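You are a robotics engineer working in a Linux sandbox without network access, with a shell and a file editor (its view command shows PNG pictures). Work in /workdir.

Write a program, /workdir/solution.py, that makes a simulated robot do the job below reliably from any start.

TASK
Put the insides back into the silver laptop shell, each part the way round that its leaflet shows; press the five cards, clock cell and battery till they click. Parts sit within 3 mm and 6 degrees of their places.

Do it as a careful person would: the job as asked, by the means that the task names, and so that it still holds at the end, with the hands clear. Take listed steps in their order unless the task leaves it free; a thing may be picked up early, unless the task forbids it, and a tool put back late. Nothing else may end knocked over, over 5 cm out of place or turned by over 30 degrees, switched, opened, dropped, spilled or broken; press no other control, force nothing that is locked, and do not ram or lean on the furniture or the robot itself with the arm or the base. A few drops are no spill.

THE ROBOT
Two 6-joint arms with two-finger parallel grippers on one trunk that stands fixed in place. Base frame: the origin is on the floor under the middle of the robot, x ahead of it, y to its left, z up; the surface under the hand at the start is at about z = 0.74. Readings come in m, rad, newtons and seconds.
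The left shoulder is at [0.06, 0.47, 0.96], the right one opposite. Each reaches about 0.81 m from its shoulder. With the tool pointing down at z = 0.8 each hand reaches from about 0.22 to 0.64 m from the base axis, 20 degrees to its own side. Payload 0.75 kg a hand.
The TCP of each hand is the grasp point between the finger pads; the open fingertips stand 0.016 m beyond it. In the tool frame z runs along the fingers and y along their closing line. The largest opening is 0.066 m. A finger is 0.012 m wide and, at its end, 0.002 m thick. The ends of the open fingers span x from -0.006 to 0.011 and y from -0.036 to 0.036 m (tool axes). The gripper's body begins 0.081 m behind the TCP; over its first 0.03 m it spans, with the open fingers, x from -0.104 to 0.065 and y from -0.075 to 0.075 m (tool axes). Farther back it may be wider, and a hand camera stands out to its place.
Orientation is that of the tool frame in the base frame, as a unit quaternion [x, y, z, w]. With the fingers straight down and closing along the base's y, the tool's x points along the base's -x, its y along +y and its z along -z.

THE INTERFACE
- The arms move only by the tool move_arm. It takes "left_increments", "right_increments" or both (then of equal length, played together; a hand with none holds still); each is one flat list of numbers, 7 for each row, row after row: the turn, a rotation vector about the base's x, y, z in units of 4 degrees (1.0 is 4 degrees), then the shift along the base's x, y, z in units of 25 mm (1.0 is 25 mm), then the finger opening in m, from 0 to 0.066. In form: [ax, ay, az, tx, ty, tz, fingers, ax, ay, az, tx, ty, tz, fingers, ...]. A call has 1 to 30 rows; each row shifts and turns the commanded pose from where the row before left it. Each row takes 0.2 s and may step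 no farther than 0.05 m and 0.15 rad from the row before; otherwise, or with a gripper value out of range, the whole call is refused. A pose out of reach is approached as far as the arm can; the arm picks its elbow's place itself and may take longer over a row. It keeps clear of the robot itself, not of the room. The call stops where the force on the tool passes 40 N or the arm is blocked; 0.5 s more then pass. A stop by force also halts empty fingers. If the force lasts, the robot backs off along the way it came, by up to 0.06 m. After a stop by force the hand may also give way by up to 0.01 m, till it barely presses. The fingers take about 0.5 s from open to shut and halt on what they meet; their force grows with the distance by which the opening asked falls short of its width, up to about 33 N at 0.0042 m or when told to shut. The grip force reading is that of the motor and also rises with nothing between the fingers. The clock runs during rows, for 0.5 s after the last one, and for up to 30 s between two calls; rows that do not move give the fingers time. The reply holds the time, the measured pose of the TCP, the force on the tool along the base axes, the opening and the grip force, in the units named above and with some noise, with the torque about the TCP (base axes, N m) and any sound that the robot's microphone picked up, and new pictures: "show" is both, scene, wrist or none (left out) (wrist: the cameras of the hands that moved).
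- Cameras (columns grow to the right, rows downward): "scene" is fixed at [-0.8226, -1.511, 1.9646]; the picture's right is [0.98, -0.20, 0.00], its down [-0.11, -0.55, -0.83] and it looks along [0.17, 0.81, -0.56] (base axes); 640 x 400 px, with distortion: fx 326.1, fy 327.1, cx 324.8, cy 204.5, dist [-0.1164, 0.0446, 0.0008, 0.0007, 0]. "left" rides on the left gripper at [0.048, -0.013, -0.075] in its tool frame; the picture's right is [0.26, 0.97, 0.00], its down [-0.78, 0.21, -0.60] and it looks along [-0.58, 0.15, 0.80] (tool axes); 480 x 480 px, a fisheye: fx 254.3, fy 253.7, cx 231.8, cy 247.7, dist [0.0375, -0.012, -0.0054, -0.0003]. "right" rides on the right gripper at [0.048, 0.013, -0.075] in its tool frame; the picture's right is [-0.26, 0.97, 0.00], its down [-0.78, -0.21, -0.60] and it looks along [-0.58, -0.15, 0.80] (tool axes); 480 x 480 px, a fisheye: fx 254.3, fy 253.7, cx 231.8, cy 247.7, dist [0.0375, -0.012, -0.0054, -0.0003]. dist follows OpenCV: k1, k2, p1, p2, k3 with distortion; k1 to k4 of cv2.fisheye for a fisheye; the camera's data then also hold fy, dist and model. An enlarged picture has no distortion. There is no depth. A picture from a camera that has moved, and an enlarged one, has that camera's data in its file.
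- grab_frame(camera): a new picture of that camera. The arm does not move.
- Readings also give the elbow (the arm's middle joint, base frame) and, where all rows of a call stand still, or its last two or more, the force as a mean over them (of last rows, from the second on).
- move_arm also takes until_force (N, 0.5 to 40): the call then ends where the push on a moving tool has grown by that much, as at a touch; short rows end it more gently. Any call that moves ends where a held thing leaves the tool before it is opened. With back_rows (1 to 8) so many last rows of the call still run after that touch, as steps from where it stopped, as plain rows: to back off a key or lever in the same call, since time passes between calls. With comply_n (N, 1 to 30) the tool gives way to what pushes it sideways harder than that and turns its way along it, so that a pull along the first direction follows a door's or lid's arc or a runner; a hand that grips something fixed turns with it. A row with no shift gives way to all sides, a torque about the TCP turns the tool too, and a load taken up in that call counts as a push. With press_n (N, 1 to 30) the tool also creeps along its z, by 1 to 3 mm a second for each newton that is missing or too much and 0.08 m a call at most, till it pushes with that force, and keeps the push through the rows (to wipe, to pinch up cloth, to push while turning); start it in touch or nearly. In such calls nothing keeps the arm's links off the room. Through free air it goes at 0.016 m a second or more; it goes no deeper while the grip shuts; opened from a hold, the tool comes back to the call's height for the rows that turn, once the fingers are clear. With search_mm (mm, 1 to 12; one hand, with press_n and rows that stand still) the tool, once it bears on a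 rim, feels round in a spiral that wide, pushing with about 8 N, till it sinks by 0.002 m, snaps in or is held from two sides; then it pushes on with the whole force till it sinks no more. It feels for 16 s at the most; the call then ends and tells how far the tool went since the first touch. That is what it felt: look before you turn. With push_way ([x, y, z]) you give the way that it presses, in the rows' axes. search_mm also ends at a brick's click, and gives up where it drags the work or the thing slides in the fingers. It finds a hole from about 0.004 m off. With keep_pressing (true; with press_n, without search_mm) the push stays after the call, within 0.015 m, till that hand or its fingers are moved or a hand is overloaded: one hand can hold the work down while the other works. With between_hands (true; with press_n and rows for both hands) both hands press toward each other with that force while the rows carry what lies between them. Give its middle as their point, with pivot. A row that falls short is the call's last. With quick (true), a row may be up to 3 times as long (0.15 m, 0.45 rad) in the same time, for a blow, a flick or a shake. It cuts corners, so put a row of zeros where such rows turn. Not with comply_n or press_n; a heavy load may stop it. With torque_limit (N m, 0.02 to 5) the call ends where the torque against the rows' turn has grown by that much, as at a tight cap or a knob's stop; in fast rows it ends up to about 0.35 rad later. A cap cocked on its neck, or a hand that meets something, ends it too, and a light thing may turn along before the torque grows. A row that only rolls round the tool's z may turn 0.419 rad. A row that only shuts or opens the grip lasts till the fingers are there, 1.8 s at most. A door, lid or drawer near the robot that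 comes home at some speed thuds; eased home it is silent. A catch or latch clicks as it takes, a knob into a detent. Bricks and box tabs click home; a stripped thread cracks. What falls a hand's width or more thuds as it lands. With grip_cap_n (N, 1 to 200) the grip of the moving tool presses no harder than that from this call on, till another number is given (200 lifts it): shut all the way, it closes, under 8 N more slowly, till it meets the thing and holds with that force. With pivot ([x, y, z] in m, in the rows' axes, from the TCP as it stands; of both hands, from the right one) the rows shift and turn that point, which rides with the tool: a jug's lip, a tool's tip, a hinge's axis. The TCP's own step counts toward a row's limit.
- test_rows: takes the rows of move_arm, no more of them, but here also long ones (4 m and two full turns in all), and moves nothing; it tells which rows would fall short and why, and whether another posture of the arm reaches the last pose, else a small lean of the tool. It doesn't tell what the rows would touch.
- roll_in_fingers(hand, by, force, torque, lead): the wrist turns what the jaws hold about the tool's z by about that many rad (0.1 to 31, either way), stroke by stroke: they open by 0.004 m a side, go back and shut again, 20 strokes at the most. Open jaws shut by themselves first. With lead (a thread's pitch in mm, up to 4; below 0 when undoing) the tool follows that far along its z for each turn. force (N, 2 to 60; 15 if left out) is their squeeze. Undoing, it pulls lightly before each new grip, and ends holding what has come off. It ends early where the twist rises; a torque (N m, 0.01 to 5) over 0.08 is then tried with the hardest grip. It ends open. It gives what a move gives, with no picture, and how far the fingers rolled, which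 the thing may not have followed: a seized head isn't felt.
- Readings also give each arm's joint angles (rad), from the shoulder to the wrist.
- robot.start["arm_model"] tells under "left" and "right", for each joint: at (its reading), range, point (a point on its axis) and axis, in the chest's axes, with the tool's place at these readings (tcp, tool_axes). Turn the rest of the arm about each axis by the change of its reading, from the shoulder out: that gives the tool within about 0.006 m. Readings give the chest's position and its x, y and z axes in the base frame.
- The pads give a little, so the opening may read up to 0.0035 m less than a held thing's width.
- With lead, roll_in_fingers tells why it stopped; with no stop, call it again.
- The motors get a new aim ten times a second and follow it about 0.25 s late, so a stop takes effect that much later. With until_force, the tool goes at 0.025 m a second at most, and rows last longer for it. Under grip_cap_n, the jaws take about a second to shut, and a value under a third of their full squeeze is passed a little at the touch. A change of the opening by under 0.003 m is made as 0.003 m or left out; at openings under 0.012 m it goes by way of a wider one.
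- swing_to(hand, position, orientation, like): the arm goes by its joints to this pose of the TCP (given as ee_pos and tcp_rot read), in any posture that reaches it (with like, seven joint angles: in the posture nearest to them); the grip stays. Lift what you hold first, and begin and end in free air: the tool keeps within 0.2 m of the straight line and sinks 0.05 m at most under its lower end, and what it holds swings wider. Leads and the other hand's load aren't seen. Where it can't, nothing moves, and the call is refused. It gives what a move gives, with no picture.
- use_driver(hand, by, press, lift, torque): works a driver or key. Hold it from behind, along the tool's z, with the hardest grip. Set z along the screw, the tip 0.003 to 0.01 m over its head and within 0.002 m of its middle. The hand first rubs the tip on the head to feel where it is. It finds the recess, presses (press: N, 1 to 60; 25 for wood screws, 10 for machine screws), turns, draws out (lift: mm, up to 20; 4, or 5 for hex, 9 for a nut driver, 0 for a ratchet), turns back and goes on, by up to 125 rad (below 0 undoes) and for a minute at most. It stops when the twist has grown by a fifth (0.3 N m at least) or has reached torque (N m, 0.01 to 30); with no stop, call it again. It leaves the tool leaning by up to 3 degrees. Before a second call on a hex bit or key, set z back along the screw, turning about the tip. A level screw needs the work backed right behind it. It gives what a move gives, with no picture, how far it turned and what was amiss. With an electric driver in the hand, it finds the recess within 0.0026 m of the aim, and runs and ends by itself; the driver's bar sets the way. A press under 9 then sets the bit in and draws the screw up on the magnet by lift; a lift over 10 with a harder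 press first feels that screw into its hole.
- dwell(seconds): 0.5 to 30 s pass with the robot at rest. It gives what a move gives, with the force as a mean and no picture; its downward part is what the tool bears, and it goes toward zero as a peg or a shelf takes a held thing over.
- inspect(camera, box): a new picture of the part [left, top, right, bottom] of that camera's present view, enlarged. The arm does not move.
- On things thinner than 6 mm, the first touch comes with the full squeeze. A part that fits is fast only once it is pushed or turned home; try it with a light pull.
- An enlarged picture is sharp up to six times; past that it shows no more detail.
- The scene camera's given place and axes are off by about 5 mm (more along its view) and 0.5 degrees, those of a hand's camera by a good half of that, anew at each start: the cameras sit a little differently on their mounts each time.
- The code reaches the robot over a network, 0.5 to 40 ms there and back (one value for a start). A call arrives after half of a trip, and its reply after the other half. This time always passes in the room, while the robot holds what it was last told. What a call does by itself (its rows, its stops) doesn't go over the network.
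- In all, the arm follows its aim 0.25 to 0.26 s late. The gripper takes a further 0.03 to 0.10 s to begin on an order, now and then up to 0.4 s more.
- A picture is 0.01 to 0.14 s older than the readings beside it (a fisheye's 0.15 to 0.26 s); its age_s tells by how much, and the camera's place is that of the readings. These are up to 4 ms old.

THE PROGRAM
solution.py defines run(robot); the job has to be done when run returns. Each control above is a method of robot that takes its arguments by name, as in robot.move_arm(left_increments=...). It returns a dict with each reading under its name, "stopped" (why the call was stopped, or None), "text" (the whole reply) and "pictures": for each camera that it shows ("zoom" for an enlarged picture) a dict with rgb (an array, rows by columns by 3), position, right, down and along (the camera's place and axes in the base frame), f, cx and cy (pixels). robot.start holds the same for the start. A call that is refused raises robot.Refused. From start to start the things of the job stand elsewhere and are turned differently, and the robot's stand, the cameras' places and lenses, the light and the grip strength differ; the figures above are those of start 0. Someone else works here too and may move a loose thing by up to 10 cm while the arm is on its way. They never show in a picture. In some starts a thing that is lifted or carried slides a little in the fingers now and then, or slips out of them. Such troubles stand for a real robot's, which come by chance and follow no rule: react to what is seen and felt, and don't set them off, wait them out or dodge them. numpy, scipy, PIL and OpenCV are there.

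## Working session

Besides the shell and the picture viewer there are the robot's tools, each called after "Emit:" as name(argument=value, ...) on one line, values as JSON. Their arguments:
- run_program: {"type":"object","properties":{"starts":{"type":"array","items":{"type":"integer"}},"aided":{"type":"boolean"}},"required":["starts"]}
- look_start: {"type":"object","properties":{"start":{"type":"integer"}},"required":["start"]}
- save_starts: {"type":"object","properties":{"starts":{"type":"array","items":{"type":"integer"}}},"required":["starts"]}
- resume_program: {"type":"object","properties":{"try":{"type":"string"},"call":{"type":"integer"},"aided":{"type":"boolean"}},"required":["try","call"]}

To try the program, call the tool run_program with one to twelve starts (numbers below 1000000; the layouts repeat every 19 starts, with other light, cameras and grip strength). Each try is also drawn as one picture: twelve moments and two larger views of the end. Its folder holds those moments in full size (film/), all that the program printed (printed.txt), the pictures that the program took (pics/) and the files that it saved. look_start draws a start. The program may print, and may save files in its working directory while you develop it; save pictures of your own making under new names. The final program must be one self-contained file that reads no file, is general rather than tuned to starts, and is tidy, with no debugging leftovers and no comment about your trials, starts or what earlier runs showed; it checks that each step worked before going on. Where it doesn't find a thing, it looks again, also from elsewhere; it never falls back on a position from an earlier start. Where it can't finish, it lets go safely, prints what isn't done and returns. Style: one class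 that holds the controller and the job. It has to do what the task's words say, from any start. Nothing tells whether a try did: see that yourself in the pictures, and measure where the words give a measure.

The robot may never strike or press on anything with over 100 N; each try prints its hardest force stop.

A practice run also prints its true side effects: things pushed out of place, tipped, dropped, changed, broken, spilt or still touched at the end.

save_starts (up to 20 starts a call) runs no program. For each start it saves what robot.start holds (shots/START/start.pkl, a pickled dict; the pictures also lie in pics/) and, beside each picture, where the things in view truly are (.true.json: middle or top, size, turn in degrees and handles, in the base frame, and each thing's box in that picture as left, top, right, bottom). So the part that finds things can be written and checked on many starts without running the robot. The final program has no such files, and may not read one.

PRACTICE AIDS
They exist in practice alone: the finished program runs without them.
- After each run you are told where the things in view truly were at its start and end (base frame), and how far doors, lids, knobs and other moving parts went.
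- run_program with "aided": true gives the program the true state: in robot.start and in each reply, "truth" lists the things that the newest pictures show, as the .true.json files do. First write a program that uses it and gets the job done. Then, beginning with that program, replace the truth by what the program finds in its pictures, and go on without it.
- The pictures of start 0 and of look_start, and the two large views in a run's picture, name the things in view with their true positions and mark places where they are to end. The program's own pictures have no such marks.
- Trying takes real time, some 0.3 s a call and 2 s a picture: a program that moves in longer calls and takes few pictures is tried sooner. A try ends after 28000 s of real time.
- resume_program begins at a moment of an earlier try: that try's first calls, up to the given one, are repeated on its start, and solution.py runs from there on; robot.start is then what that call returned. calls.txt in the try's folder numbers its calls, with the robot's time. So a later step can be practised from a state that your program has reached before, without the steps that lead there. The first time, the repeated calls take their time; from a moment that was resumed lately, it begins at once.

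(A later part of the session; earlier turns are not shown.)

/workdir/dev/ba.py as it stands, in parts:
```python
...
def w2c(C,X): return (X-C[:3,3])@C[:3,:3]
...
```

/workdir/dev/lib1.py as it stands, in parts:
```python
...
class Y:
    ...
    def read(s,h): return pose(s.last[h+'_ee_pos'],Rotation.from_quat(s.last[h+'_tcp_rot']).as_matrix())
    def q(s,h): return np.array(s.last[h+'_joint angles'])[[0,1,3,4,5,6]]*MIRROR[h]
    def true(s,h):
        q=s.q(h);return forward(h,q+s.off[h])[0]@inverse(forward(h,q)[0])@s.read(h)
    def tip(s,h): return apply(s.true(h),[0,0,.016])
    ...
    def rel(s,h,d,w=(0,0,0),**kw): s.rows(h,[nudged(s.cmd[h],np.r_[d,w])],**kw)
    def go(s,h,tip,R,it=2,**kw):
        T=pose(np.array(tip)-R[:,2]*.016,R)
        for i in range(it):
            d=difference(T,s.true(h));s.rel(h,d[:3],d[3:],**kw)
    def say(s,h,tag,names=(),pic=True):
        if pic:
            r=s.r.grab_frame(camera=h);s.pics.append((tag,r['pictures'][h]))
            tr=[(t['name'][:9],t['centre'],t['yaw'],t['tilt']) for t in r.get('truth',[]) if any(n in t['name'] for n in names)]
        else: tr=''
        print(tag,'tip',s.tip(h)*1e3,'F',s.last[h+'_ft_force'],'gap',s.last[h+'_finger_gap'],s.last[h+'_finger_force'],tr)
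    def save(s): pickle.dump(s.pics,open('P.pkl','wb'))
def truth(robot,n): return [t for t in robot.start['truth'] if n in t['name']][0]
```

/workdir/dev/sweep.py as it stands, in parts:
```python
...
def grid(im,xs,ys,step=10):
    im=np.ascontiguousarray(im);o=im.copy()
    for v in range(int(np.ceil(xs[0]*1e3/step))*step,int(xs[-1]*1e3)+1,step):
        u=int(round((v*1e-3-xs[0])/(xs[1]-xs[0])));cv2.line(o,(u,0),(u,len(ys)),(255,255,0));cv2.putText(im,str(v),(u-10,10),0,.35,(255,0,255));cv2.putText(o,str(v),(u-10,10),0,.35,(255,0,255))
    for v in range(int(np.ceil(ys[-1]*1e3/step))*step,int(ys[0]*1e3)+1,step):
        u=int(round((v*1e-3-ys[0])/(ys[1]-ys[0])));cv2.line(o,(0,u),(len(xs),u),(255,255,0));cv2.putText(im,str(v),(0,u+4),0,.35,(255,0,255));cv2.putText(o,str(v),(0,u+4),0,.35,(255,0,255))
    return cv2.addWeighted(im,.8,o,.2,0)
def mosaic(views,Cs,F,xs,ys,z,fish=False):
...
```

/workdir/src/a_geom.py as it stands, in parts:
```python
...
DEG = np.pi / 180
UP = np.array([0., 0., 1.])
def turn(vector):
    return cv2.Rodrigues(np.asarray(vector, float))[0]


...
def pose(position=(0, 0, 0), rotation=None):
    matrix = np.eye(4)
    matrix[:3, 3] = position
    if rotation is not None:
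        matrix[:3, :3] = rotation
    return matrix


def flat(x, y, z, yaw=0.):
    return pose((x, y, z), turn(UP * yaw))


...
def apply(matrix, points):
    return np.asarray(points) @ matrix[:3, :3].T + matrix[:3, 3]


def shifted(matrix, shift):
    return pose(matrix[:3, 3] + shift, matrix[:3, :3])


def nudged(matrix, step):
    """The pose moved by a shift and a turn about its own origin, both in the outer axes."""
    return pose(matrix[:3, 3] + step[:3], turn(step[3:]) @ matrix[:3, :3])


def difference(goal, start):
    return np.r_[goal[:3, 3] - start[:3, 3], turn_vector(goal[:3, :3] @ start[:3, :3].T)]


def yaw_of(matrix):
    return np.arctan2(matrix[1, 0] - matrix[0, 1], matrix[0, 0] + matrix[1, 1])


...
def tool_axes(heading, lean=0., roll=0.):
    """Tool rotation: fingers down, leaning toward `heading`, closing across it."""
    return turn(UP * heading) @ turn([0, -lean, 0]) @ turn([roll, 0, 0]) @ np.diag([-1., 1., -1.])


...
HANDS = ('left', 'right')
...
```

```bash
cd /workdir; cut -c1-260 runs/015_start3/printed.txt
```

```text
above tip [420.59 560.09 760.78] F [1.8, 0.7, 3.8] gap 0.066 0.1 [('disk cadd', [0.384, 0.432, 0.745], -99.0, 0)]
low finger -1
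STOP stopped in row 5 (left hand): the force on the tool changed by as much as was asked; the commanded pose now lies on the row's line, as far along as the tool got
touch tip [419.45 559.66 746.61] F [-1.1, 0.6, 2.1] gap 0.0657 0.1 
press tip [420.06 559.8  746.05] F [-2.9, 0.1, 18.9] gap 0.0657 0.1 
side tip [420.19 559.9  746.04] F [-6.5, -2.8, 18.2] gap 0.0657 0.0 
side tip [420.31 560.13 746.02] F [-6.7, -5.0, 19.7] gap 0.066 0.0 
side tip [420.43 560.27 746.1 ] F [-6.6, -6.3, 19.6] gap 0.066 0.1 
side tip [420.56 560.26 746.07] F [-7.8, -7.9, 19.3] gap 0.066 0.2 
side tip [420.69 560.38 745.95] F [-10.4, -10.6, 20.5] gap 0.066 0.5 [('disk cadd', [0.384, 0.432, 0.745], -99.0, 0)]
up tip [414.06 574.72 762.26] F [1.1, 0.0, -5.5] gap 0.066 0.1 [('disk cadd', [0.384, 0.432, 0.745], -99.0, 0)]
wait tip [414.48 574.66 762.76] F [0.2, -0.9, -5.3] gap 0.066 0.0 
above tip [ 290.91 -337.63  767.06] F [-4.2, -2.9, 2.8] gap 0.066 0.0 [('silver la', [0.363, 0.001, 0.749], -93.0, 0), ('slim disc', [0.294, -0.334, 0.747], -104.0, 0), ('yellow ch', [0.307, -0.228, 0.747], -102.0, 0)]
STOP stopped in row 6 (right hand): the force on the tool changed by as much as was asked; the commanded pose now lies on the row's line, as far along as the tool got
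touch tip [ 291.92 -336.83  755.22] F [-0.6, -1.4, 3.2] gap 0.0657 0.1 
press tip [ 292.13 -336.46  754.92] F [-6.5, -5.6, 24.3] gap 0.0653 0.1 
STOP stopped in row 5 (right hand): the force on the tool passed its limit at 41 N (the readings are from after the stop); the commanded pose is now the measured one
drag tip [ 293.46 -336.4   755.25] F [1.7, -0.7, 6.6] gap 0.0653 0.1 [('silver la', [0.363, 0.001, 0.749], -93.0, 0), ('slim disc', [0.295, -0.334, 0.747], -104.0, 0), ('yellow ch', [0.307, -0.228, 0.747], -102.0, 0)]
turn tip [ 318.65 -334.04  755.73] F [-8.7, -1.8, 9.1] gap 0.066 0.0 [('silver la', [0.363, 0.001, 0.749], -93.0, 0), ('slim disc', [0.295, -0.333, 0.747], -104.0, 0), ('yellow ch', [0.307, -0.228, 0.747], -102.0, 0)]
drag y tip [ 323.69 -290.3   755.52] F [-5.4, -4.3, 2.9] gap 0.066 0.0 [('silver la', [0.363, 0.001, 0.749], -93.0, 0), ('slim disc', [0.297, -0.328, 0.747], -103.0, 0), ('yellow ch', [0.307, -0.228, 0.747], -102.0, 0)]
drag y tip [ 323.83 -276.9   754.78] F [-5.0, -4.3, 2.3] gap 0.066 0.0 [('silver la', [0.363, 0.001, 0.749], -93.0, 0), ('slim disc', [0.297, -0.328, 0.747], -103.0, 0), ('yellow ch', [0.307, -0.228, 0.747], -102.0, 0)]
drag y tip [ 323.15 -261.61  755.12] F [-4.2, -6.9, 2.6] gap 0.066 0.0 [('silver la', [0.363, 0.001, 0.749], -93.0, 0), ('slim disc', [0.297, -0.328, 0.747], -103.0, 0), ('yellow ch', [0.307, -0.217, 0.747], -110.0, 0)]
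drag y tip [ 324.57 -246.44  755.31] F [-3.9, -5.8, 3.4] gap 0.066 0.0 [('silver la', [0.363, 0.001, 0.749], -93.0, 0), ('slim disc', [0.297, -0.328, 0.747], -103.0, 0), ('yellow ch', [0.31, -0.201, 0.747], -124.0, 0)]
drag y tip [ 324.94 -234.08  755.18] F [-4.3, -9.0, 6.8] gap 0.0653 0.0 [('silver la', [0.363, 0.001, 0.749], -93.0, 0), ('slim disc', [0.297, -0.328, 0.747], -103.0, 0), ('yellow ch', [0.308, -0.19, 0.748], -117.0, 2)]
end tip [ 322.03 -231.59  805.13] F [0.3, 0.0, -4.0] gap 0.066 0.1 [('silver la', [0.363, 0.001, 0.749], -93.0, 0), ('slim disc', [0.297, -0.328, 0.747], -103.0, 0), ('yellow ch', [0.307, -0.19, 0.747], -119.0, 0)]
```

```bash
cd /workdir; cat > /tmp/v.py <<'E'
import sys;sys.path.insert(0,'dev')
from sweep import *
am,tr,out=pickle.load(open('runs/013_start3/P.pkl','rb'));Cs,X,obs,e=pickle.load(open('runs/013_start3/BA.pkl','rb'))
F,Fb=pickle.load(open('dev/F.pkl','rb'))
idx=[i for i,o in enumerate(out) if o[0].startswith('board')]
vi=obs[:,0].astype(int);pi=obs[:,1].astype(int);good=np.isin(vi,idx)&(e<.6)
cnt=np.bincount(pi[good],minlength=len(X));P=X[cnt>=3];L=w2c(Fb,P);m=(np.abs(L[:,0])<.07)&(np.abs(L[:,1])<.09);L=L[m]
w=np.ones(len(L))
for k in range(20):
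    A=np.c_[L[:,:2],np.ones(len(L))];c=np.linalg.lstsq(A*w[:,None],L[:,2]*w,rcond=None)[0];r=L[:,2]-A@c;w=1/np.sqrt(1+(r/.0001)**2)
print(c,np.median(np.abs(r)))
Fb=Fb@mk([0,0,c[2]],Rot.from_rotvec([c[1],-c[0],0]).as_matrix())
pickle.dump(Fb,open('dev/Fb.pkl','wb'))
xs=np.arange(-.078,.078,.000125);ys=np.arange(.098,-.098,-.000125)
V=[out[i][2] for i in idx if out[i][0]=='board'];C=[Cs[i] for i in idx if out[i][0]=='board']
im=mosaic(V,C,Fb,xs,ys,.003)
cv2.imwrite('/tmp/a.png',grid(np.clip(im*1.4,0,255).astype(np.uint8),xs,ys)[...,::-1])
E
python3 /tmp/v.py
```

```text
[-0.00426153 -0.00277814 -0.00193532] 0.0003354813296973354
```

View /tmp/a.png

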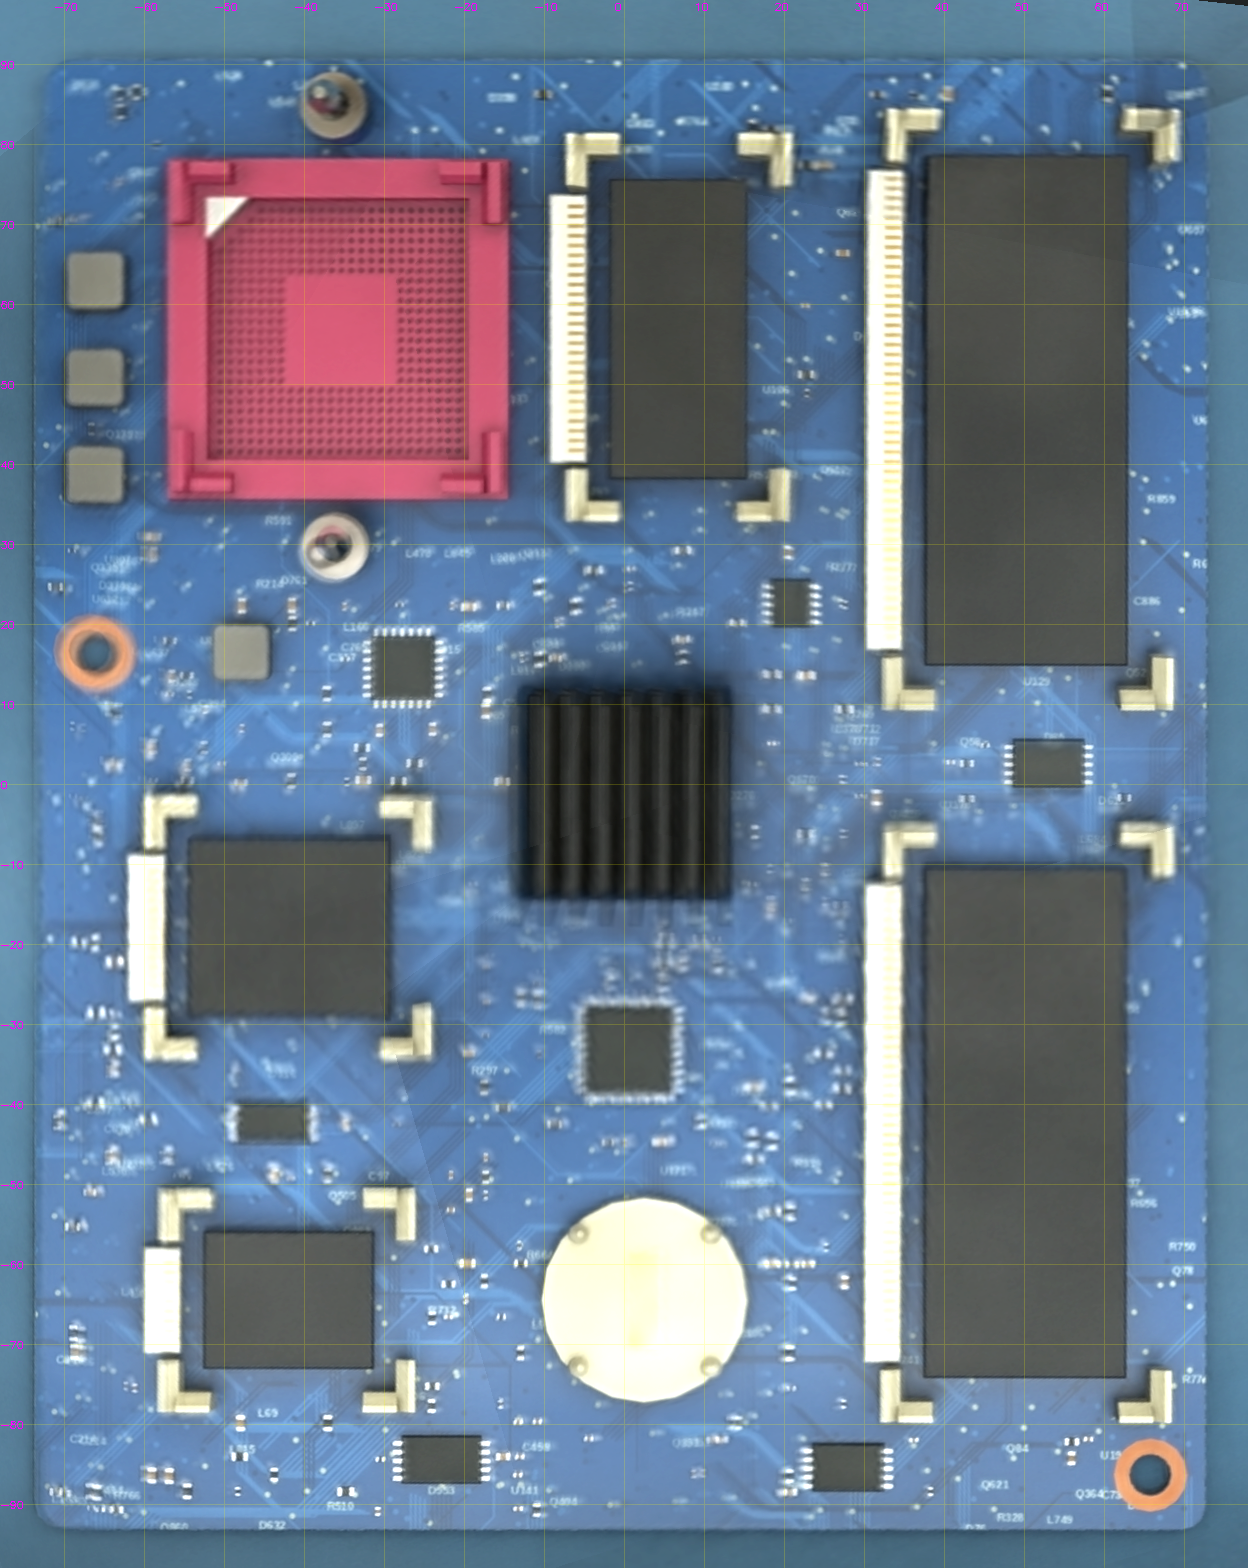

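```bash
cd /workdir; cat > dev/t3.py <<'E'
def run(robot):
    y=Y(robot);h='left';N=('board',)
    b=truth(robot,'main board');sh=truth(robot,'shell');S=flat(*sh['centre'][:2],.74,sh['yaw']*DEG)
    P=np.array([*b['centre'][:2],.746]);R=tool_axes((b['yaw']+90)*DEG)
    y.go(h,P+[0,0,.1],R,it=1,gap=.045,step=.04);y.go(h,P+[0,0,.02],R);y.go(h,P,R,step=.005)
    y.rel(h,[0,0,0],gap=0,extra=4);y.say(h,'grip',('main',))
    y.rel(h,[0,0,.06],step=.01);y.say(h,'lift',('main',))
    P=apply(S,[-.023,-.025,.012]);R=tool_axes((sh['yaw']+90)*DEG)
    y.go(h,P+[0,0,.04],R,it=2);y.go(h,P+[0,0,.012],R,it=3,step=.004);y.say(h,'over',('main',))
    y.rel(h,[0,0,-.025],until_force=5,step=.003);y.say(h,'down',('main',))
    y.rel(h,[0,0,0],gap=.045,extra=3);y.rel(h,[0,0,.07]);y.say(h,'left',('main',));print(P)
    N=('caddy',)
    c=truth(robot,'caddy');P=np.array([*c['centre'][:2],.7495]);R=tool_axes((c['yaw']+180)*DEG-np.pi)
    y.go(h,P+[0,0,.08],R,it=1,gap=.066,step=.04);y.go(h,P+[0,0,.01],R);y.say(h,'above',N)
    y.rel(h,[0,0,-.025],until_force=3,step=.003);y.say(h,'touch',N,False)
    for p in (4,8):
        y.rel(h,[0,-.03,0],step=.003,press_n=p);y.say(h,'drag%d'%p,N)
        y.rel(h,[0,0,0],[0,0,20*DEG],step=.004,press_n=p);y.say(h,'turn%d'%p,N)
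    y.rel(h,[0,0,.08]);y.say(h,'up',N)
    y.go(h,[.3,.4,.95],tool_axes(0),it=1,step=.04)
    h='right';N=('drive',)
    c=truth(robot,'drive');P=np.array([*c['centre'][:2],.7535])
    R=tool_axes(0)
    y.go(h,P+[0,0,.08],R,it=1,gap=.066,step=.04);y.go(h,P+[0,0,.015],R);y.say(h,'above',N)
    y.rel(h,[0,0,-.035],until_force=3,step=.004);y.say(h,'touch',N,False)
    for p in (4,8):
        y.rel(h,[.025,0,0],step=.003,press_n=p);y.say(h,'drag%d'%p,N)
        y.rel(h,[0,0,0],[0,0,15*DEG],step=.004,press_n=p);y.say(h,'turn%d'%p,N)
    y.rel(h,[0,0,.08]);y.say(h,'up',N)
    # shell by its front wall
    N=('shell','main')
    P=apply(S,[.09,-.1215,.009]);R=tool_axes(sh['yaw']*DEG+np.pi)
    y.go(h,P+[0,0,.08],R,it=1,gap=.02,step=.04);y.go(h,P+[0,0,.02],R);y.go(h,P,R,step=.005);y.say(h,'wall',N)
    y.rel(h,[0,0,0],gap=0,extra=4);y.say(h,'grip',N)
    y.rel(h,[-.04,0,0],step=.004);y.say(h,'pull',N)
    y.rel(h,[0,-.03,0],step=.004);y.say(h,'side',N)
    y.rel(h,[-.02,0,0],step=.004);y.say(h,'pull',N)
    y.rel(h,[0,0,0],gap=.02,extra=4);y.rel(h,[0,0,.1]);y.say(h,'end',N)
    y.save()
E
cat src/a_geom.py dev/lib1.py dev/t3.py > solution.py
```

```text
(no output)
```

Emit:
run_program(starts=[3], aided=true)

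```text
start 3: the program ran to its end; ended at 75 s after 68 calls; force stops 0; side effects: none; picture: runs/016_start3/film.png
truly, at the start (base frame, m): silver laptop shell middle [0.363, 0.001, 0.749], turned -93.0 degrees; blue main board middle [0.299, 0.289, 0.748], turned -90.0 degrees; black blower middle [0.259, 0.488, 0.745], turned -36.0 degrees; disk caddy middle [0.384, 0.432, 0.745], turned -99.0 degrees; slim disc drive middle [0.294, -0.334, 0.747], turned -104.0 degrees; card reader middle [0.273, -0.478, 0.744], turned 129.0 degrees; small port board middle [0.638, -0.456, 0.744], turned 59.0 degrees; yellow charging jack middle [0.307, -0.228, 0.747], turned -102.0 degrees; small speaker middle [0.654, 0.263, 0.746], turned 102.0 degrees; left lid hinge middle [0.563, 0.481, 0.766], turned 0.0 degrees; small speaker middle [0.535, -0.172, 0.746], turned -170.0 degrees; right lid hinge middle [0.688, 0.348, 0.766], turned -163.0 degrees; copper heat pipe middle [0.489, 0.28, 0.746], turned -97.0 degrees; dual core chip middle [0.531, -0.464, 0.755], turned -2.0 degrees; long battery block middle [0.558, 0.025, 0.749], turned -79.0 degrees; memory card middle [0.538, -0.268, 0.754], turned -92.0 degrees
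truly, at the end (base frame, m): silver laptop shell middle [0.334, -0.022, 0.749], turned -93.0 degrees; blue main board middle [0.313, 0.007, 0.761], turned -93.0 degrees; black blower middle [0.259, 0.488, 0.745], turned -36.0 degrees; disk caddy middle [0.385, 0.422, 0.745], turned -100.0 degrees; slim disc drive middle [0.295, -0.333, 0.747], turned -104.0 degrees; card reader middle [0.273, -0.478, 0.744], turned 129.0 degrees; small port board middle [0.638, -0.456, 0.744], turned 59.0 degrees; yellow charging jack middle [0.307, -0.228, 0.747], turned -102.0 degrees; small speaker middle [0.654, 0.263, 0.746], turned 102.0 degrees; left lid hinge middle [0.563, 0.481, 0.766], turned 0.0 degrees; small speaker middle [0.535, -0.172, 0.746], turned -170.0 degrees; right lid hinge middle [0.688, 0.348, 0.766], turned -163.0 degrees; copper heat pipe middle [0.489, 0.28, 0.746], turned -97.0 degrees; dual core chip middle [0.531, -0.464, 0.755], turned -2.0 degrees; long battery block middle [0.558, 0.025, 0.749], turned -79.0 degrees; memory card middle [0.538, -0.268, 0.754], turned -92.0 degrees
 gap 0.066 0.0 [('disk cadd', [0.384, 0.429, 0.745], -98.0, 0)]
drag8 tip [386.53 385.99 748.47] F [-3.8, 5.5, 9.0] gap 0.066 0.1 [('disk cadd', [0.385, 0.422, 0.745], -100.0, 0)]
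turn8 tip [389.72 374.81 747.76] F [-2.5, 0.1, 7.2] gap 0.066 0.0 [('disk cadd', [0.386, 0.422, 0.745], -100.0, 0)]
up tip [379.71 377.92 815.02] F [-1.1, -0.1, -5.0] gap 0.066 0.0 [('disk cadd', [0.385, 0.422, 0.745], -100.0, 0)]
above tip [ 289.29 -335.69  766.62] F [-4.6, -2.5, 2.5] gap 0.066 0.1 [('slim disc', [0.294, -0.334, 0.747], -104.0, 0)]
STOP stopped in row 5 (right hand): the force on the tool changed by as much as was asked; the commanded pose now lies on the row's line, as far along as the tool got
touch tip [ 289.55 -336.04  755.  ] F [-2.5, -1.0, 5.1] gap 0.0657 0.0 
drag4 tip [ 310.25 -334.15  755.13] F [-12.2, -3.4, 14.4] gap 0.0657 0.1 [('slim disc', [0.294, -0.334, 0.747], -104.0, 0)]
turn4 tip [ 318.35 -335.16  755.28] F [-2.3, -0.9, 3.0] gap 0.066 0.0 [('slim disc', [0.294, -0.334, 0.747], -104.0, 0)]
drag8 tip [ 332.16 -334.04  755.09] F [-17.2, -5.2, 25.7] gap 0.066 0.0 [('slim disc', [0.295, -0.333, 0.747], -104.0, 0)]
turn8 tip [ 343.13 -333.46  755.23] F [-3.6, 0.5, 5.9] gap 0.066 0.1 [('slim disc', [0.295, -0.333, 0.747], -104.0, 0)]
up tip [ 338.24 -337.72  824.77] F [0.7, -1.1, -5.2] gap 0.066 0.0 [('slim disc', [0.295, -0.333, 0.747], -104.0, 0)]
wall tip [235.87 -82.79 747.84] F [-0.3, -1.7, 3.1] gap 0.0205 0.1 [('silver la', [0.363, 0.001, 0.749], -93.0, 0), ('blue main', [0.339, 0.028, 0.762], -93.0, 3)]
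grip tip [236.23 -83.21 747.66] F [0.9, -1.6, 4.6] gap 0.0023 33.2 [('silver la', [0.362, 0.001, 0.749], -93.0, 0), ('blue main', [0.338, 0.028, 0.762], -93.0, 3)]
pull tip [224.61 -83.5  747.82] F [10.7, 7.2, 0.9] gap 0.0023 33.4 [('silver la', [0.353, -0.003, 0.749], -95.0, 0), ('blue main', [0.331, 0.025, 0.762], -95.0, 3)]
side tip [ 209.31 -106.67  747.71] F [5.0, 11.1, 0.0] gap 0.0023 32.7 [('silver la', [0.334, -0.022, 0.749], -93.0, 0), ('blue main', [0.313, 0.007, 0.761], -93.0, 3)]
pull tip [ 209.31 -106.76  747.71] F [5.5, 11.7, 0.4] gap 0.0023 32.9 [('silver la', [0.334, -0.022, 0.749], -93.0, 0), ('blue main', [0.313, 0.007, 0.762], -93.0, 3)]
STOP stopped in row 1 (right hand): the arm was blocked (hand on the robot's body); the commanded pose is now the measured one
end tip [ 212.88 -107.64  747.83] F [0.1, -0.3, -0.4] gap 0.0201 0.0 [('silver la', [0.334, -0.022, 0.749], -93.0, 0), ('blue main', [0.313, 0.007, 0.761], -93.0, 3)]
```

```bash
cd /workdir; cut -c1-200 runs/016_start3/printed.txt | head -24
```

```text
grip tip [300.29 289.36 746.33] F [-2.9, 2.3, 10.7] gap 0.0254 32.7 [('blue main', [0.299, 0.292, 0.748], -90.0, 0)]
lift tip [295.52 291.1  798.13] F [-0.2, 0.2, -6.7] gap 0.0254 33.3 [('blue main', [0.295, 0.294, 0.799], -90.0, 1)]
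over tip [338.89  25.91 762.48] F [-0.9, 3.0, 1.9] gap 0.0254 32.8 [('blue main', [0.339, 0.029, 0.764], -92.0, 0)]
STOP stopped in row 4 (left hand): the force on the tool changed by as much as was asked; the commanded pose now lies on the row's line, as far along as the tool got
down tip [339.02  24.95 760.95] F [-1.4, 1.9, 0.3] gap 0.0254 32.7 [('blue main', [0.339, 0.028, 0.763], -93.0, 0)]
left tip [337.22  26.86 818.99] F [0.4, -0.3, -3.7] gap 0.0455 0.0 [('blue main', [0.339, 0.028, 0.762], -93.0, 3)]
[0.34 0.03 0.75]
above tip [384.56 434.34 758.54] F [1.4, 1.0, 2.7] gap 0.066 0.0 [('disk cadd', [0.384, 0.432, 0.745], -99.0, 0)]
STOP stopped in row 6 (left hand): the force on the tool changed by as much as was asked; the commanded pose now lies on the row's line, as far along as the tool got
touch tip [383.88 434.28 748.65] F [-2.0, 0.2, 1.4] gap 0.066 0.0 
drag4 tip [384.36 413.5  748.73] F [-4.5, 5.8, 8.6] gap 0.066 0.0 [('disk cadd', [0.385, 0.43, 0.745], -99.0, 0)]
turn4 tip [384.14 410.48 748.62] F [-5.7, 2.7, 6.3] gap 0.066 0.0 [('disk cadd', [0.384, 0.429, 0.745], -98.0, 0)]
drag8 tip [386.53 385.99 748.47] F [-3.8, 5.5, 9.0] gap 0.066 0.1 [('disk cadd', [0.385, 0.422, 0.745], -100.0, 0)]
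turn8 tip [389.72 374.81 747.76] F [-2.5, 0.1, 7.2] gap 0.066 0.0 [('disk cadd', [0.386, 0.422, 0.745], -100.0, 0)]
up tip [379.71 377.92 815.02] F [-1.1, -0.1, -5.0] gap 0.066 0.0 [('disk cadd', [0.385, 0.422, 0.745], -100.0, 0)]
above tip [ 289.29 -335.69  766.62] F [-4.6, -2.5, 2.5] gap 0.066 0.1 [('slim disc', [0.294, -0.334, 0.747], -104.0, 0)]
STOP stopped in row 5 (right hand): the force on the tool changed by as much as was asked; the commanded pose now lies on the row's line, as far along as the tool got
touch tip [ 289.55 -336.04  755.  ] F [-2.5, -1.0, 5.1] gap 0.0657 0.0 
drag4 tip [ 310.25 -334.15  755.13] F [-12.2, -3.4, 14.4] gap 0.0657 0.1 [('slim disc', [0.294, -0.334, 0.747], -104.0, 0)]
turn4 tip [ 318.35 -335.16  755.28] F [-2.3, -0.9, 3.0] gap 0.066 0.0 [('slim disc', [0.294, -0.334, 0.747], -104.0, 0)]
drag8 tip [ 332.16 -334.04  755.09] F [-17.2, -5.2, 25.7] gap 0.066 0.0 [('slim disc', [0.295, -0.333, 0.747], -104.0, 0)]
turn8 tip [ 343.13 -333.46  755.23] F [-3.6, 0.5, 5.9] gap 0.066 0.1 [('slim disc', [0.295, -0.333, 0.747], -104.0, 0)]
up tip [ 338.24 -337.72  824.77] F [0.7, -1.1, -5.2] gap 0.066 0.0 [('slim disc', [0.295, -0.333, 0.747], -104.0, 0)]
wall tip [235.87 -82.79 747.84] F [-0.3, -1.7, 3.1] gap 0.0205 0.1 [('silver la', [0.363, 0.001, 0.749], -93.0, 0), ('blue main', [0.339, 0.028, 0.762], -93.0, 3)]
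```

```bash
cd /workdir; cat >> dev/lib1.py <<'E'
def now(y,h,n):
    r=y.r.grab_frame(camera=h);y.pics.append((n,r['pictures'][h]));t=[t for t in r['truth'] if n in t['name']]
    if not t: t=[t for t in y.r.grab_frame(camera='scene')['truth'] if n in t['name']]
    t=t[0];print('   ',n,t['centre'],t['yaw'],t['tilt']);return flat(*t['centre'][:2],.74,t['yaw']*DEG)
def push(y,h,C,half,side,dist,ang,gap=.05,lat=0,slip=0):
    "side: direction of the push in the object's frame"
    F=C@flat(0,0,0,side*DEG);hd=yaw_of(F)
    flip=np.pi if np.cos(hd)<-.3 else 0
    G=pose([-half-.006,lat,.003],tool_axes(flip))
    S=F@shifted(G,[-.012,0,0])
    y.go(h,S[:3,3]+[0,0,.06],S[:3,:3],it=1,gap=gap,step=.04);y.go(h,S[:3,3]+[0,0,.015],S[:3,:3]);y.go(h,S[:3,3],S[:3,:3],step=.005)
    n=int(dist/.005)+1;P=[F];
    for i in range(n): P.append(P[-1]@flat(0,0,0,ang*DEG/n/2)@flat(dist/n*np.cos(slip*DEG),dist/n*np.sin(slip*DEG),0,ang*DEG/n/2))
    e=difference(y.cmd[h],y.true(h))
    y.rows(h,[nudged(p@G@pose([0,0,-.016]),e) for p in P],step=.006)
    print('want',P[-1][:2,3]*1e3,(yaw_of(P[-1])/DEG-side),'tip err',(y.tip(h)-(P[-1]@G)[:3,3])*1e3)
    y.rel(h,-P[-1][:3,0]*.01+[0,0,.005]);y.rel(h,[0,0,.07])
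def both(y,dl,dr,n=1,extra=0,**kw):
    rows={h:[0,0,0]+list(np.array(d)/n/.025)+[y.gap[h]] for h,d in zip(HANDS,(dl,dr))}
    y.last=y.r.move_arm(**{h+'_increments':[float(v) for v in rows[h]*n+([0]*6+[y.gap[h]])*extra] for h in HANDS},**kw)
    for h,d in zip(HANDS,(dl,dr)): y.cmd[h]=shifted(y.cmd[h],d)
    print('both',y.last['stopped'],y.tip('left')*1e3,y.tip('right')*1e3,y.last['left_ft_force'],y.last['right_ft_force'])
E
cat > dev/t4.py <<'E'
def run(robot):
    y=Y(robot);h='left'
    b=truth(robot,'main board');sh=truth(robot,'shell');S=flat(*sh['centre'][:2],.74,sh['yaw']*DEG)
    P=np.array([*b['centre'][:2],.746]);R=tool_axes((b['yaw']+90)*DEG)
    y.go(h,P+[0,0,.1],R,it=1,gap=.045,step=.04);y.go(h,P+[0,0,.02],R);y.go(h,P,R,step=.005)
    y.rel(h,[0,0,0],gap=0,extra=4);y.rel(h,[0,0,.06],step=.01)
    P=apply(S,[-.023,-.025,.012])+[0,-.003,0];R=tool_axes((sh['yaw']+90)*DEG)
    y.go(h,P+[0,0,.04],R,it=2);y.go(h,P+[0,0,.012],R,it=3,step=.004)
    y.rel(h,[0,0,-.025],until_force=5,step=.003)
    y.rel(h,[0,0,0],gap=.045,extra=3);y.rel(h,[0,0,.07]);now(y,h,'main')
    c=truth(robot,'caddy');C=flat(*c['centre'][:2],.74,c['yaw']*DEG)
    push(y,h,C,.035,0,.09,6,gap=.06);C=now(y,h,'caddy')
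    push(y,h,C,.05,-90,C[0,3]-.275,0,gap=.045);C=now(y,h,'caddy')
    push(y,h,C,.035,0,C[1,3]-.262,-93-yaw_of(C)/DEG,gap=.06);C=now(y,h,'caddy')
    hd=yaw_of(C)
    for h,sg in(('left',1),('right',-1)):
        R=tool_axes(hd+(0 if sg>0 else np.pi),44*DEG)@turn([0,0,-sg*np.pi/2])
        print(R[:,0]);P=apply(C,[-sg*.040,0,.004])
        y.go(h,P+[0,0,.08],R,it=1,gap=0,step=.04);y.go(h,P+[0,0,.02],R);y.go(h,P,R,it=3,step=.004);print(y.q(h),y.tip(h)*1e3,P*1e3)
    u=C[:3,0]
    both(y,u*.006,-u*.006,4);both(y,u*.014,-u*.003,5);now(y,'left','caddy')
    both(y,[0,0,.015],[0,0,.018],5);now(y,'left','caddy')
    both(y,[0,0,.025],[0,0,.025],8);C=now(y,'right','caddy')
    d=apply(S,[-.143,-.066,0])-C[:3,3]
    both(y,d,d,20);C=now(y,'left','caddy');now(y,'right','caddy');print(apply(S,[-.143,-.066,0]))
    y.save()
E
cat src/a_geom.py dev/lib1.py dev/t4.py > solution.py
```

```text
(no output)
```

Emit:
run_program(starts=[3], aided=true)

```text
start 3: the program ran to its end; ended at 91 s after 65 calls; force stops 0; side effects: none; picture: runs/017_start3/film.png
truly, at the start (base frame, m): silver laptop shell middle [0.363, 0.001, 0.749], turned -93.0 degrees; blue main board middle [0.299, 0.289, 0.748], turned -90.0 degrees; black blower middle [0.259, 0.488, 0.745], turned -36.0 degrees; disk caddy middle [0.384, 0.432, 0.745], turned -99.0 degrees; slim disc drive middle [0.294, -0.334, 0.747], turned -104.0 degrees; card reader middle [0.273, -0.478, 0.744], turned 129.0 degrees; small port board middle [0.638, -0.456, 0.744], turned 59.0 degrees; yellow charging jack middle [0.307, -0.228, 0.747], turned -102.0 degrees; small speaker middle [0.654, 0.263, 0.746], turned 102.0 degrees; left lid hinge middle [0.563, 0.481, 0.766], turned 0.0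 degrees; small speaker middle [0.535, -0.172, 0.746], turned -170.0 degrees; right lid hinge middle [0.688, 0.348, 0.766], turned -163.0 degrees; copper heat pipe middle [0.489, 0.28, 0.746], turned -97.0 degrees; dual core chip middle [0.531, -0.464, 0.755], turned -2.0 degrees; long battery block middle [0.558, 0.025, 0.749], turned -79.0 degrees; memory card middle [0.538, -0.268, 0.754], turned -92.0 degrees
truly, at the end (base frame, m): silver laptop shell middle [0.363, 0.001, 0.749], turned -93.0 degrees; blue main board middle [0.339, 0.026, 0.756], turned -93.0 degrees; black blower middle [0.259, 0.488, 0.745], turned -36.0 degrees; disk caddy middle [0.28, 0.268, 0.745], turned -94.0 degrees; slim disc drive middle [0.294, -0.334, 0.747], turned -104.0 degrees; card reader middle [0.273, -0.478, 0.744], turned 129.0 degrees; small port board middle [0.638, -0.456, 0.744], turned 59.0 degrees; left lid hinge middle [0.563, 0.481, 0.766], turned 0.0 degrees; small speaker middle [0.535, -0.172, 0.746], turned -170.0 degrees; right lid hinge middle [0.688, 0.348, 0.766], turned -163.0 degrees; copper heat pipe middle [0.489, 0.28, 0.746], turned -97.0 degrees; dual core chip middle [0.531, -0.464, 0.755], turned -2.0 degrees; long battery block middle [0.558, 0.025, 0.749], turned -79.0 degrees; memory card middle [0.538, -0.268, 0.754], turned -92.0 degrees; memory card middle [0.536, -0.333, 0.754], turned 88.0 degrees; storage card middle [0.537, -0.396, 0.754], turned -92.0 degrees
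STOP stopped in row 6 (left hand): the force on the tool changed by as much as was asked; the commanded pose now lies on the row's line, as far along as the tool got
    main [0.339, 0.026, 0.756] -93.0 0
want [374.6  342.53] -93.0 tip err [-2.27  6.81 -2.71]
    caddy [0.374, 0.353, 0.745] -94.0 0
want [275.24 359.91] 266.0 tip err [7.86 1.95 0.03]
    caddy [0.284, 0.36, 0.745] -94.0 0
want [278.02 262.18] -93.0 tip err [-0.04 11.93 -1.16]
    caddy [0.281, 0.279, 0.745] -94.0 0
[-1.    0.07 -0.  ]
[-0.01  0.49  2.52 -1.35  0.74  1.41] [285.5  318.54 743.74] [283.79 318.9  744.  ]
[-1.    0.07 -0.  ]
[1.2  1.23 0.63 0.43 0.55 0.99] [273.64 235.19 766.27] [278.21 239.1  744.  ]
both None [287.52 314.47 743.49] [274.1  234.58 765.66] [0.7, 1.4, 2.0] [-4.8, -13.2, 4.1]
both None [287.17 301.77 743.  ] [275.93 234.93 765.65] [1.3, 2.0, 1.8] [2.0, 3.6, 1.2]
    caddy [0.28, 0.268, 0.745] -94.0 0
both None [286.02 300.77 755.75] [276.44 234.75 771.73] [3.3, -0.1, -7.1] [4.7, 11.2, -3.7]
    caddy [0.28, 0.268, 0.745] -94.0 0
both None [284.23 300.73 780.47] [276.29 233.86 788.71] [2.7, 0.4, -6.9] [7.6, 16.9, -5.3]
    caddy [0.28, 0.268, 0.745] -94.0 0
both None [304.2  183.79 782.23] [294.11 118.19 797.95] [-4.9, 3.7, 3.9] [5.4, 11.6, -4.9]
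    caddy [0.28, 0.268, 0.745] -94.0 0
    caddy [0.28, 0.268, 0.745] -94.0 0
[0.3  0.15 0.74]
```

```bash
cd /workdir; python3 - <<'E'
s=open('dev/lib1.py').read()
s=s.replace("""    print('want',P""","""    for k in range(3):
        d=difference(P[-1]@G@pose([0,0,-.016]),y.true(h));d[3:5]=0;d[2]*=.5;y.rel(h,d[:3]*.9,d[3:],step=.004)
    print('want',P""")
s=s.replace("y.rel(h,-P[-1][:3,0]*.01+[0,0,.005])","y.rel(h,-P[-1][:3,0]*.025+[0,0,.005])")
open('dev/lib1.py','w').write(s)
s=open('dev/t4.py').read()
s=s.replace("    c=truth(robot,'caddy')","    push(y,h,S,.185,0,.06,0,gap=.066);S=now(y,h,'shell')\n    c=truth(robot,'caddy')")
s=s.replace("C[1,3]-.262","C[1,3]-S[1,3]-.262")
s=s.replace("    y.save()","""    both(y,[0,0,-.02],[0,0,-.02],7);C=now(y,'left','caddy')
    both(y,[0,0,-.012],[0,0,-.012],7);C=now(y,'left','caddy')
    both(y,-u*.016,u*.006,7);C=now(y,'left','caddy')
    both(y,-u*.01+[0,0,.03],u*.01+[0,0,.03],3);C=now(y,'left','caddy')
    y.go('left',[.3,.35,.95],tool_axes(0),it=1,step=.04);h='right'
    y.go(h,[.35,-.35,.9],tool_axes(0),it=1,step=.04)
    push(y,h,flat(.51,-.35,.74,-2*DEG),.065,0,.075,0,gap=.066);now(y,h,'chip')
    y.save()""")
open('dev/t4.py','w').write(s)
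E
cat src/a_geom.py dev/lib1.py dev/t4.py > solution.py
```

```text
(no output)
```

Emit:
run_program(starts=[3], aided=true)

```text
start 3: the program ran to its end; ended at 144 s after 109 calls; force stops 1, the hardest at 40 N; side effects: none; picture: runs/018_start3/film.png
truly, at the start (base frame, m): silver laptop shell middle [0.363, 0.001, 0.749], turned -93.0 degrees; blue main board middle [0.299, 0.289, 0.748], turned -90.0 degrees; black blower middle [0.259, 0.488, 0.745], turned -36.0 degrees; disk caddy middle [0.384, 0.432, 0.745], turned -99.0 degrees; slim disc drive middle [0.294, -0.334, 0.747], turned -104.0 degrees; card reader middle [0.273, -0.478, 0.744], turned 129.0 degrees; small port board middle [0.638, -0.456, 0.744], turned 59.0 degrees; yellow charging jack middle [0.307, -0.228, 0.747], turned -102.0 degrees; small speaker middle [0.654, 0.263, 0.746], turned 102.0 degrees; left lid hinge middle [0.563, 0.481, 0.766], turned 0.0 degrees; small speaker middle [0.535, -0.172, 0.746], turned -170.0 degrees; right lid hinge middle [0.688, 0.348, 0.766], turned -163.0 degrees; copper heat pipe middle [0.489, 0.28, 0.746], turned -97.0 degrees; dual core chip middle [0.531, -0.464, 0.755], turned -2.0 degrees; long battery block middle [0.558, 0.025, 0.749], turned -79.0 degrees; memory card middle [0.538, -0.268, 0.754], turned -92.0 degrees
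truly, at the end (base frame, m): silver laptop shell middle [0.365, -0.053, 0.749], turned -92.0 degrees; blue main board middle [0.339, -0.029, 0.759], turned -91.0 degrees; black blower middle [0.259, 0.488, 0.745], turned -36.0 degrees; disk caddy middle [0.27, 0.212, 0.745], turned -93.0 degrees; slim disc drive middle [0.294, -0.334, 0.747], turned -104.0 degrees; card reader middle [0.273, -0.478, 0.744], turned 129.0 degrees; small port board middle [0.638, -0.456, 0.744], turned 59.0 degrees; small speaker middle [0.535, -0.172, 0.746], turned -170.0 degrees; right lid hinge middle [0.688, 0.348, 0.766], turned -163.0 degrees; copper heat pipe middle [0.489, 0.28, 0.746], turned -97.0 degrees; dual core chip middle [0.531, -0.468, 0.755], turned -2.0 degrees; long battery block middle [0.558, 0.025, 0.749], turned -79.0 degrees; memory card middle [0.539, -0.273, 0.754], turned -92.0 degrees; memory card middle [0.537, -0.337, 0.754], turned 88.0 degrees; storage card middle [0.538, -0.4, 0.754], turned -92.0 degrees; radio card middle [0.448, -0.269, 0.754], turned -92.0 degrees
STOP stopped in row 4 (left hand): the force on the tool changed by as much as was asked; the commanded pose now lies on the row's line, as far along as the tool got
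    main [0.338, 0.026, 0.759] -92.0 3
want [359.86 -58.92] -93.0 tip err [ 4.41  2.56 -0.28]
    shell [0.365, -0.054, 0.749] -92.0 0
want [374.6  342.53] -93.0 tip err [-0.63 -2.16 -0.09]
    caddy [0.374, 0.345, 0.745] -94.0 0
want [275.24 351.91] 266.0 tip err [-0.75  0.55 -0.94]
    caddy [0.276, 0.351, 0.745] -95.0 0
want [266.03 208.36] -93.0 tip err [-0.43 -0.67 -0.66]
    caddy [0.268, 0.214, 0.745] -93.0 0
[-1.    0.05 -0.  ]
[-0.3   0.48  2.54 -1.67  0.7   1.42] [271.53 253.44 743.9 ] [270.09 253.95 744.  ]
[-1.    0.05 -0.  ]
[1.18 1.01 1.16 0.83 0.31 0.53] [267.4  176.74 747.04] [265.91 174.05 744.  ]
both None [269.76 248.97 744.  ] [267.62 179.15 746.19] [-0.2, 5.1, 1.8] [-6.5, -16.1, 13.0]
both None [273.05 248.08 740.5 ] [268.   179.25 744.94] [-4.8, 20.8, 9.0] [-10.1, -26.2, 18.3]
    caddy [0.268, 0.216, 0.745] -93.0 0
both None [274.39 245.23 751.67] [269.59 177.2  744.37] [1.8, 13.9, -5.2] [1.7, -2.6, -0.1]
    caddy [0.269, 0.213, 0.75] -93.0 9
both None [267.88 232.63 780.83] [271.41 176.87 764.79] [3.6, -1.3, -6.8] [4.2, 7.8, -5.9]
    caddy [0.27, 0.212, 0.745] -93.0 0
both None [297.25 115.65 781.18] [298.82  63.83 774.02] [-5.4, 4.3, 2.6] [4.9, 9.5, -7.1]
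    caddy [0.27, 0.212, 0.745] -93.0 0
    caddy [0.27, 0.212, 0.745] -93.0 0
[0.3  0.09 0.74]
both None [296.87 115.86 760.63] [299.64  64.39 767.74] [-3.0, 3.6, 5.1] [-2.4, -2.2, 4.3]
    caddy [0.27, 0.212, 0.745] -93.0 0
both None [298.67 114.53 750.1 ] [299.11  63.1  755.44] [-3.2, 3.7, 7.7] [-2.6, -4.5, 4.8]
    caddy [0.27, 0.212, 0.745] -93.0 0
both None [297.6  117.62 751.52] [299.28  61.52 753.54] [4.1, -10.8, -1.2] [1.9, 4.6, 0.1]
    caddy [0.27, 0.212, 0.745] -93.0 0
both None [298.51 138.38 773.02] [297.84  47.87 772.22] [3.5, -4.2, -6.3] [3.6, 6.6, -6.9]
    caddy [0.27, 0.212, 0.745] -93.0 0
STOP stopped in row 5 (right hand): the force on the tool passed its limit at 40 N (the readings are from after the stop); the commanded pose is now the measured one
want [ 584.95 -352.62] -2.0 tip err [-1.41  6.34  5.62]
    chip [0.531, -0.468, 0.755] -2.0 0
```

```bash
cd /workdir; cut -c1-200 runs/018_start3/printed.txt | head -14
```

```text
STOP stopped in row 4 (left hand): the force on the tool changed by as much as was asked; the commanded pose now lies on the row's line, as far along as the tool got
    main [0.338, 0.026, 0.759] -92.0 3
want [359.86 -58.92] -93.0 tip err [ 4.41  2.56 -0.28]
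    shell [0.365, -0.054, 0.749] -92.0 0
want [374.6  342.53] -93.0 tip err [-0.63 -2.16 -0.09]
    caddy [0.374, 0.345, 0.745] -94.0 0
want [275.24 351.91] 266.0 tip err [-0.75  0.55 -0.94]
    caddy [0.276, 0.351, 0.745] -95.0 0
want [266.03 208.36] -93.0 tip err [-0.43 -0.67 -0.66]
    caddy [0.268, 0.214, 0.745] -93.0 0
[-1.    0.05 -0.  ]
[-0.3   0.48  2.54 -1.67  0.7   1.42] [271.53 253.44 743.9 ] [270.09 253.95 744.  ]
[-1.    0.05 -0.  ]
[1.18 1.01 1.16 0.83 0.31 0.53] [267.4  176.74 747.04] [265.91 174.05 744.  ]
```

```bash
cd /workdir; cat >> dev/lib1.py <<'E'
def tr3(y,h,n):
    r=y.r.grab_frame(camera=h);y.pics.append((n,r['pictures'][h]));t=[t for t in r['truth'] if n in t['name']]
    if t: print('   ',n,t[0]['centre'],t[0]['yaw'],t[0]['tilt']);return t[0]
def standup(y,h,C,side,L,t,name,gap):
    F=C@flat(0,0,0,side*DEG);u=F[:3,0];lean=12*DEG
    R=tool_axes(yaw_of(F),lean);corner=np.array([-.006,0,.016]);hc=.0045
    def cp(): return apply(y.true(h),corner)
    def goto(P,it=2,**kw): y.go(h,P-R@(corner-[0,0,.016]),R,it=it,**kw)
    P=apply(F,[-L/2-.008,0,hc])
    goto(P+[0,0,.06],1,gap=gap,step=.04);goto(P+[0,0,.015]);goto(P,3,step=.004)
    def st(tag): c=cp()-F[:3,3];print(tag,'u %.1f z %.1f'%(c@u*1e3,c[2]*1e3),y.last[h+'_ft_force']);return c
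    y.rel(h,u*.016,step=.003);c=st('contact')
    for k in range(3):
        y.rel(h,u*.004+[0,0,.006],step=.002);c=st('low')
    tr3(y,h,name);rad=np.hypot(L,hc)
    while c[2]<rad*np.sin(33*DEG):
        y.rel(h,u*.009+[0,0,.010],step=.003);c=st('ramp')
    tr3(y,h,name)
    for a in (45,57,70,82,90):
        a0=np.arcsin(min(1,c[2]/rad))
        if a<=70: piv=c@u+rad*np.cos(a0)
        else: a0=np.arccos((piv-c@u)/rad)
        a1=a*DEG+(np.arctan2(hc,L) if a==90 else 0)
        T=y.cmd[h].copy();A=np.linspace(a0,a1,6)[1:]
        y.rows(h,[shifted(T,u*rad*(np.cos(a0)-np.cos(b))+UP*rad*(np.sin(b)-np.sin(a0))) for b in A],step=.005)
        c=st('arc %d piv %.1f'%(a,piv*1e3));tr3(y,h,name)
    y.rel(h,[0,0,.03],step=.005);st('off');return tr3(y,h,name)
E
cat > dev/t5.py <<'E'
def run(robot):
    y=Y(robot)
    c=truth(robot,'caddy');C=flat(*c['centre'][:2],.74,c['yaw']*DEG)
    standup(y,'left',C,180,.07,.0095,'caddy',.06)
    c=truth(robot,'drive');C=flat(*c['centre'][:2],.74,c['yaw']*DEG)
    standup(y,'right',C,90,.128,.0135,'drive',.066)
    y.save()
E
cat src/a_geom.py dev/lib1.py dev/t5.py > solution.py
```

```text
(no output)
```

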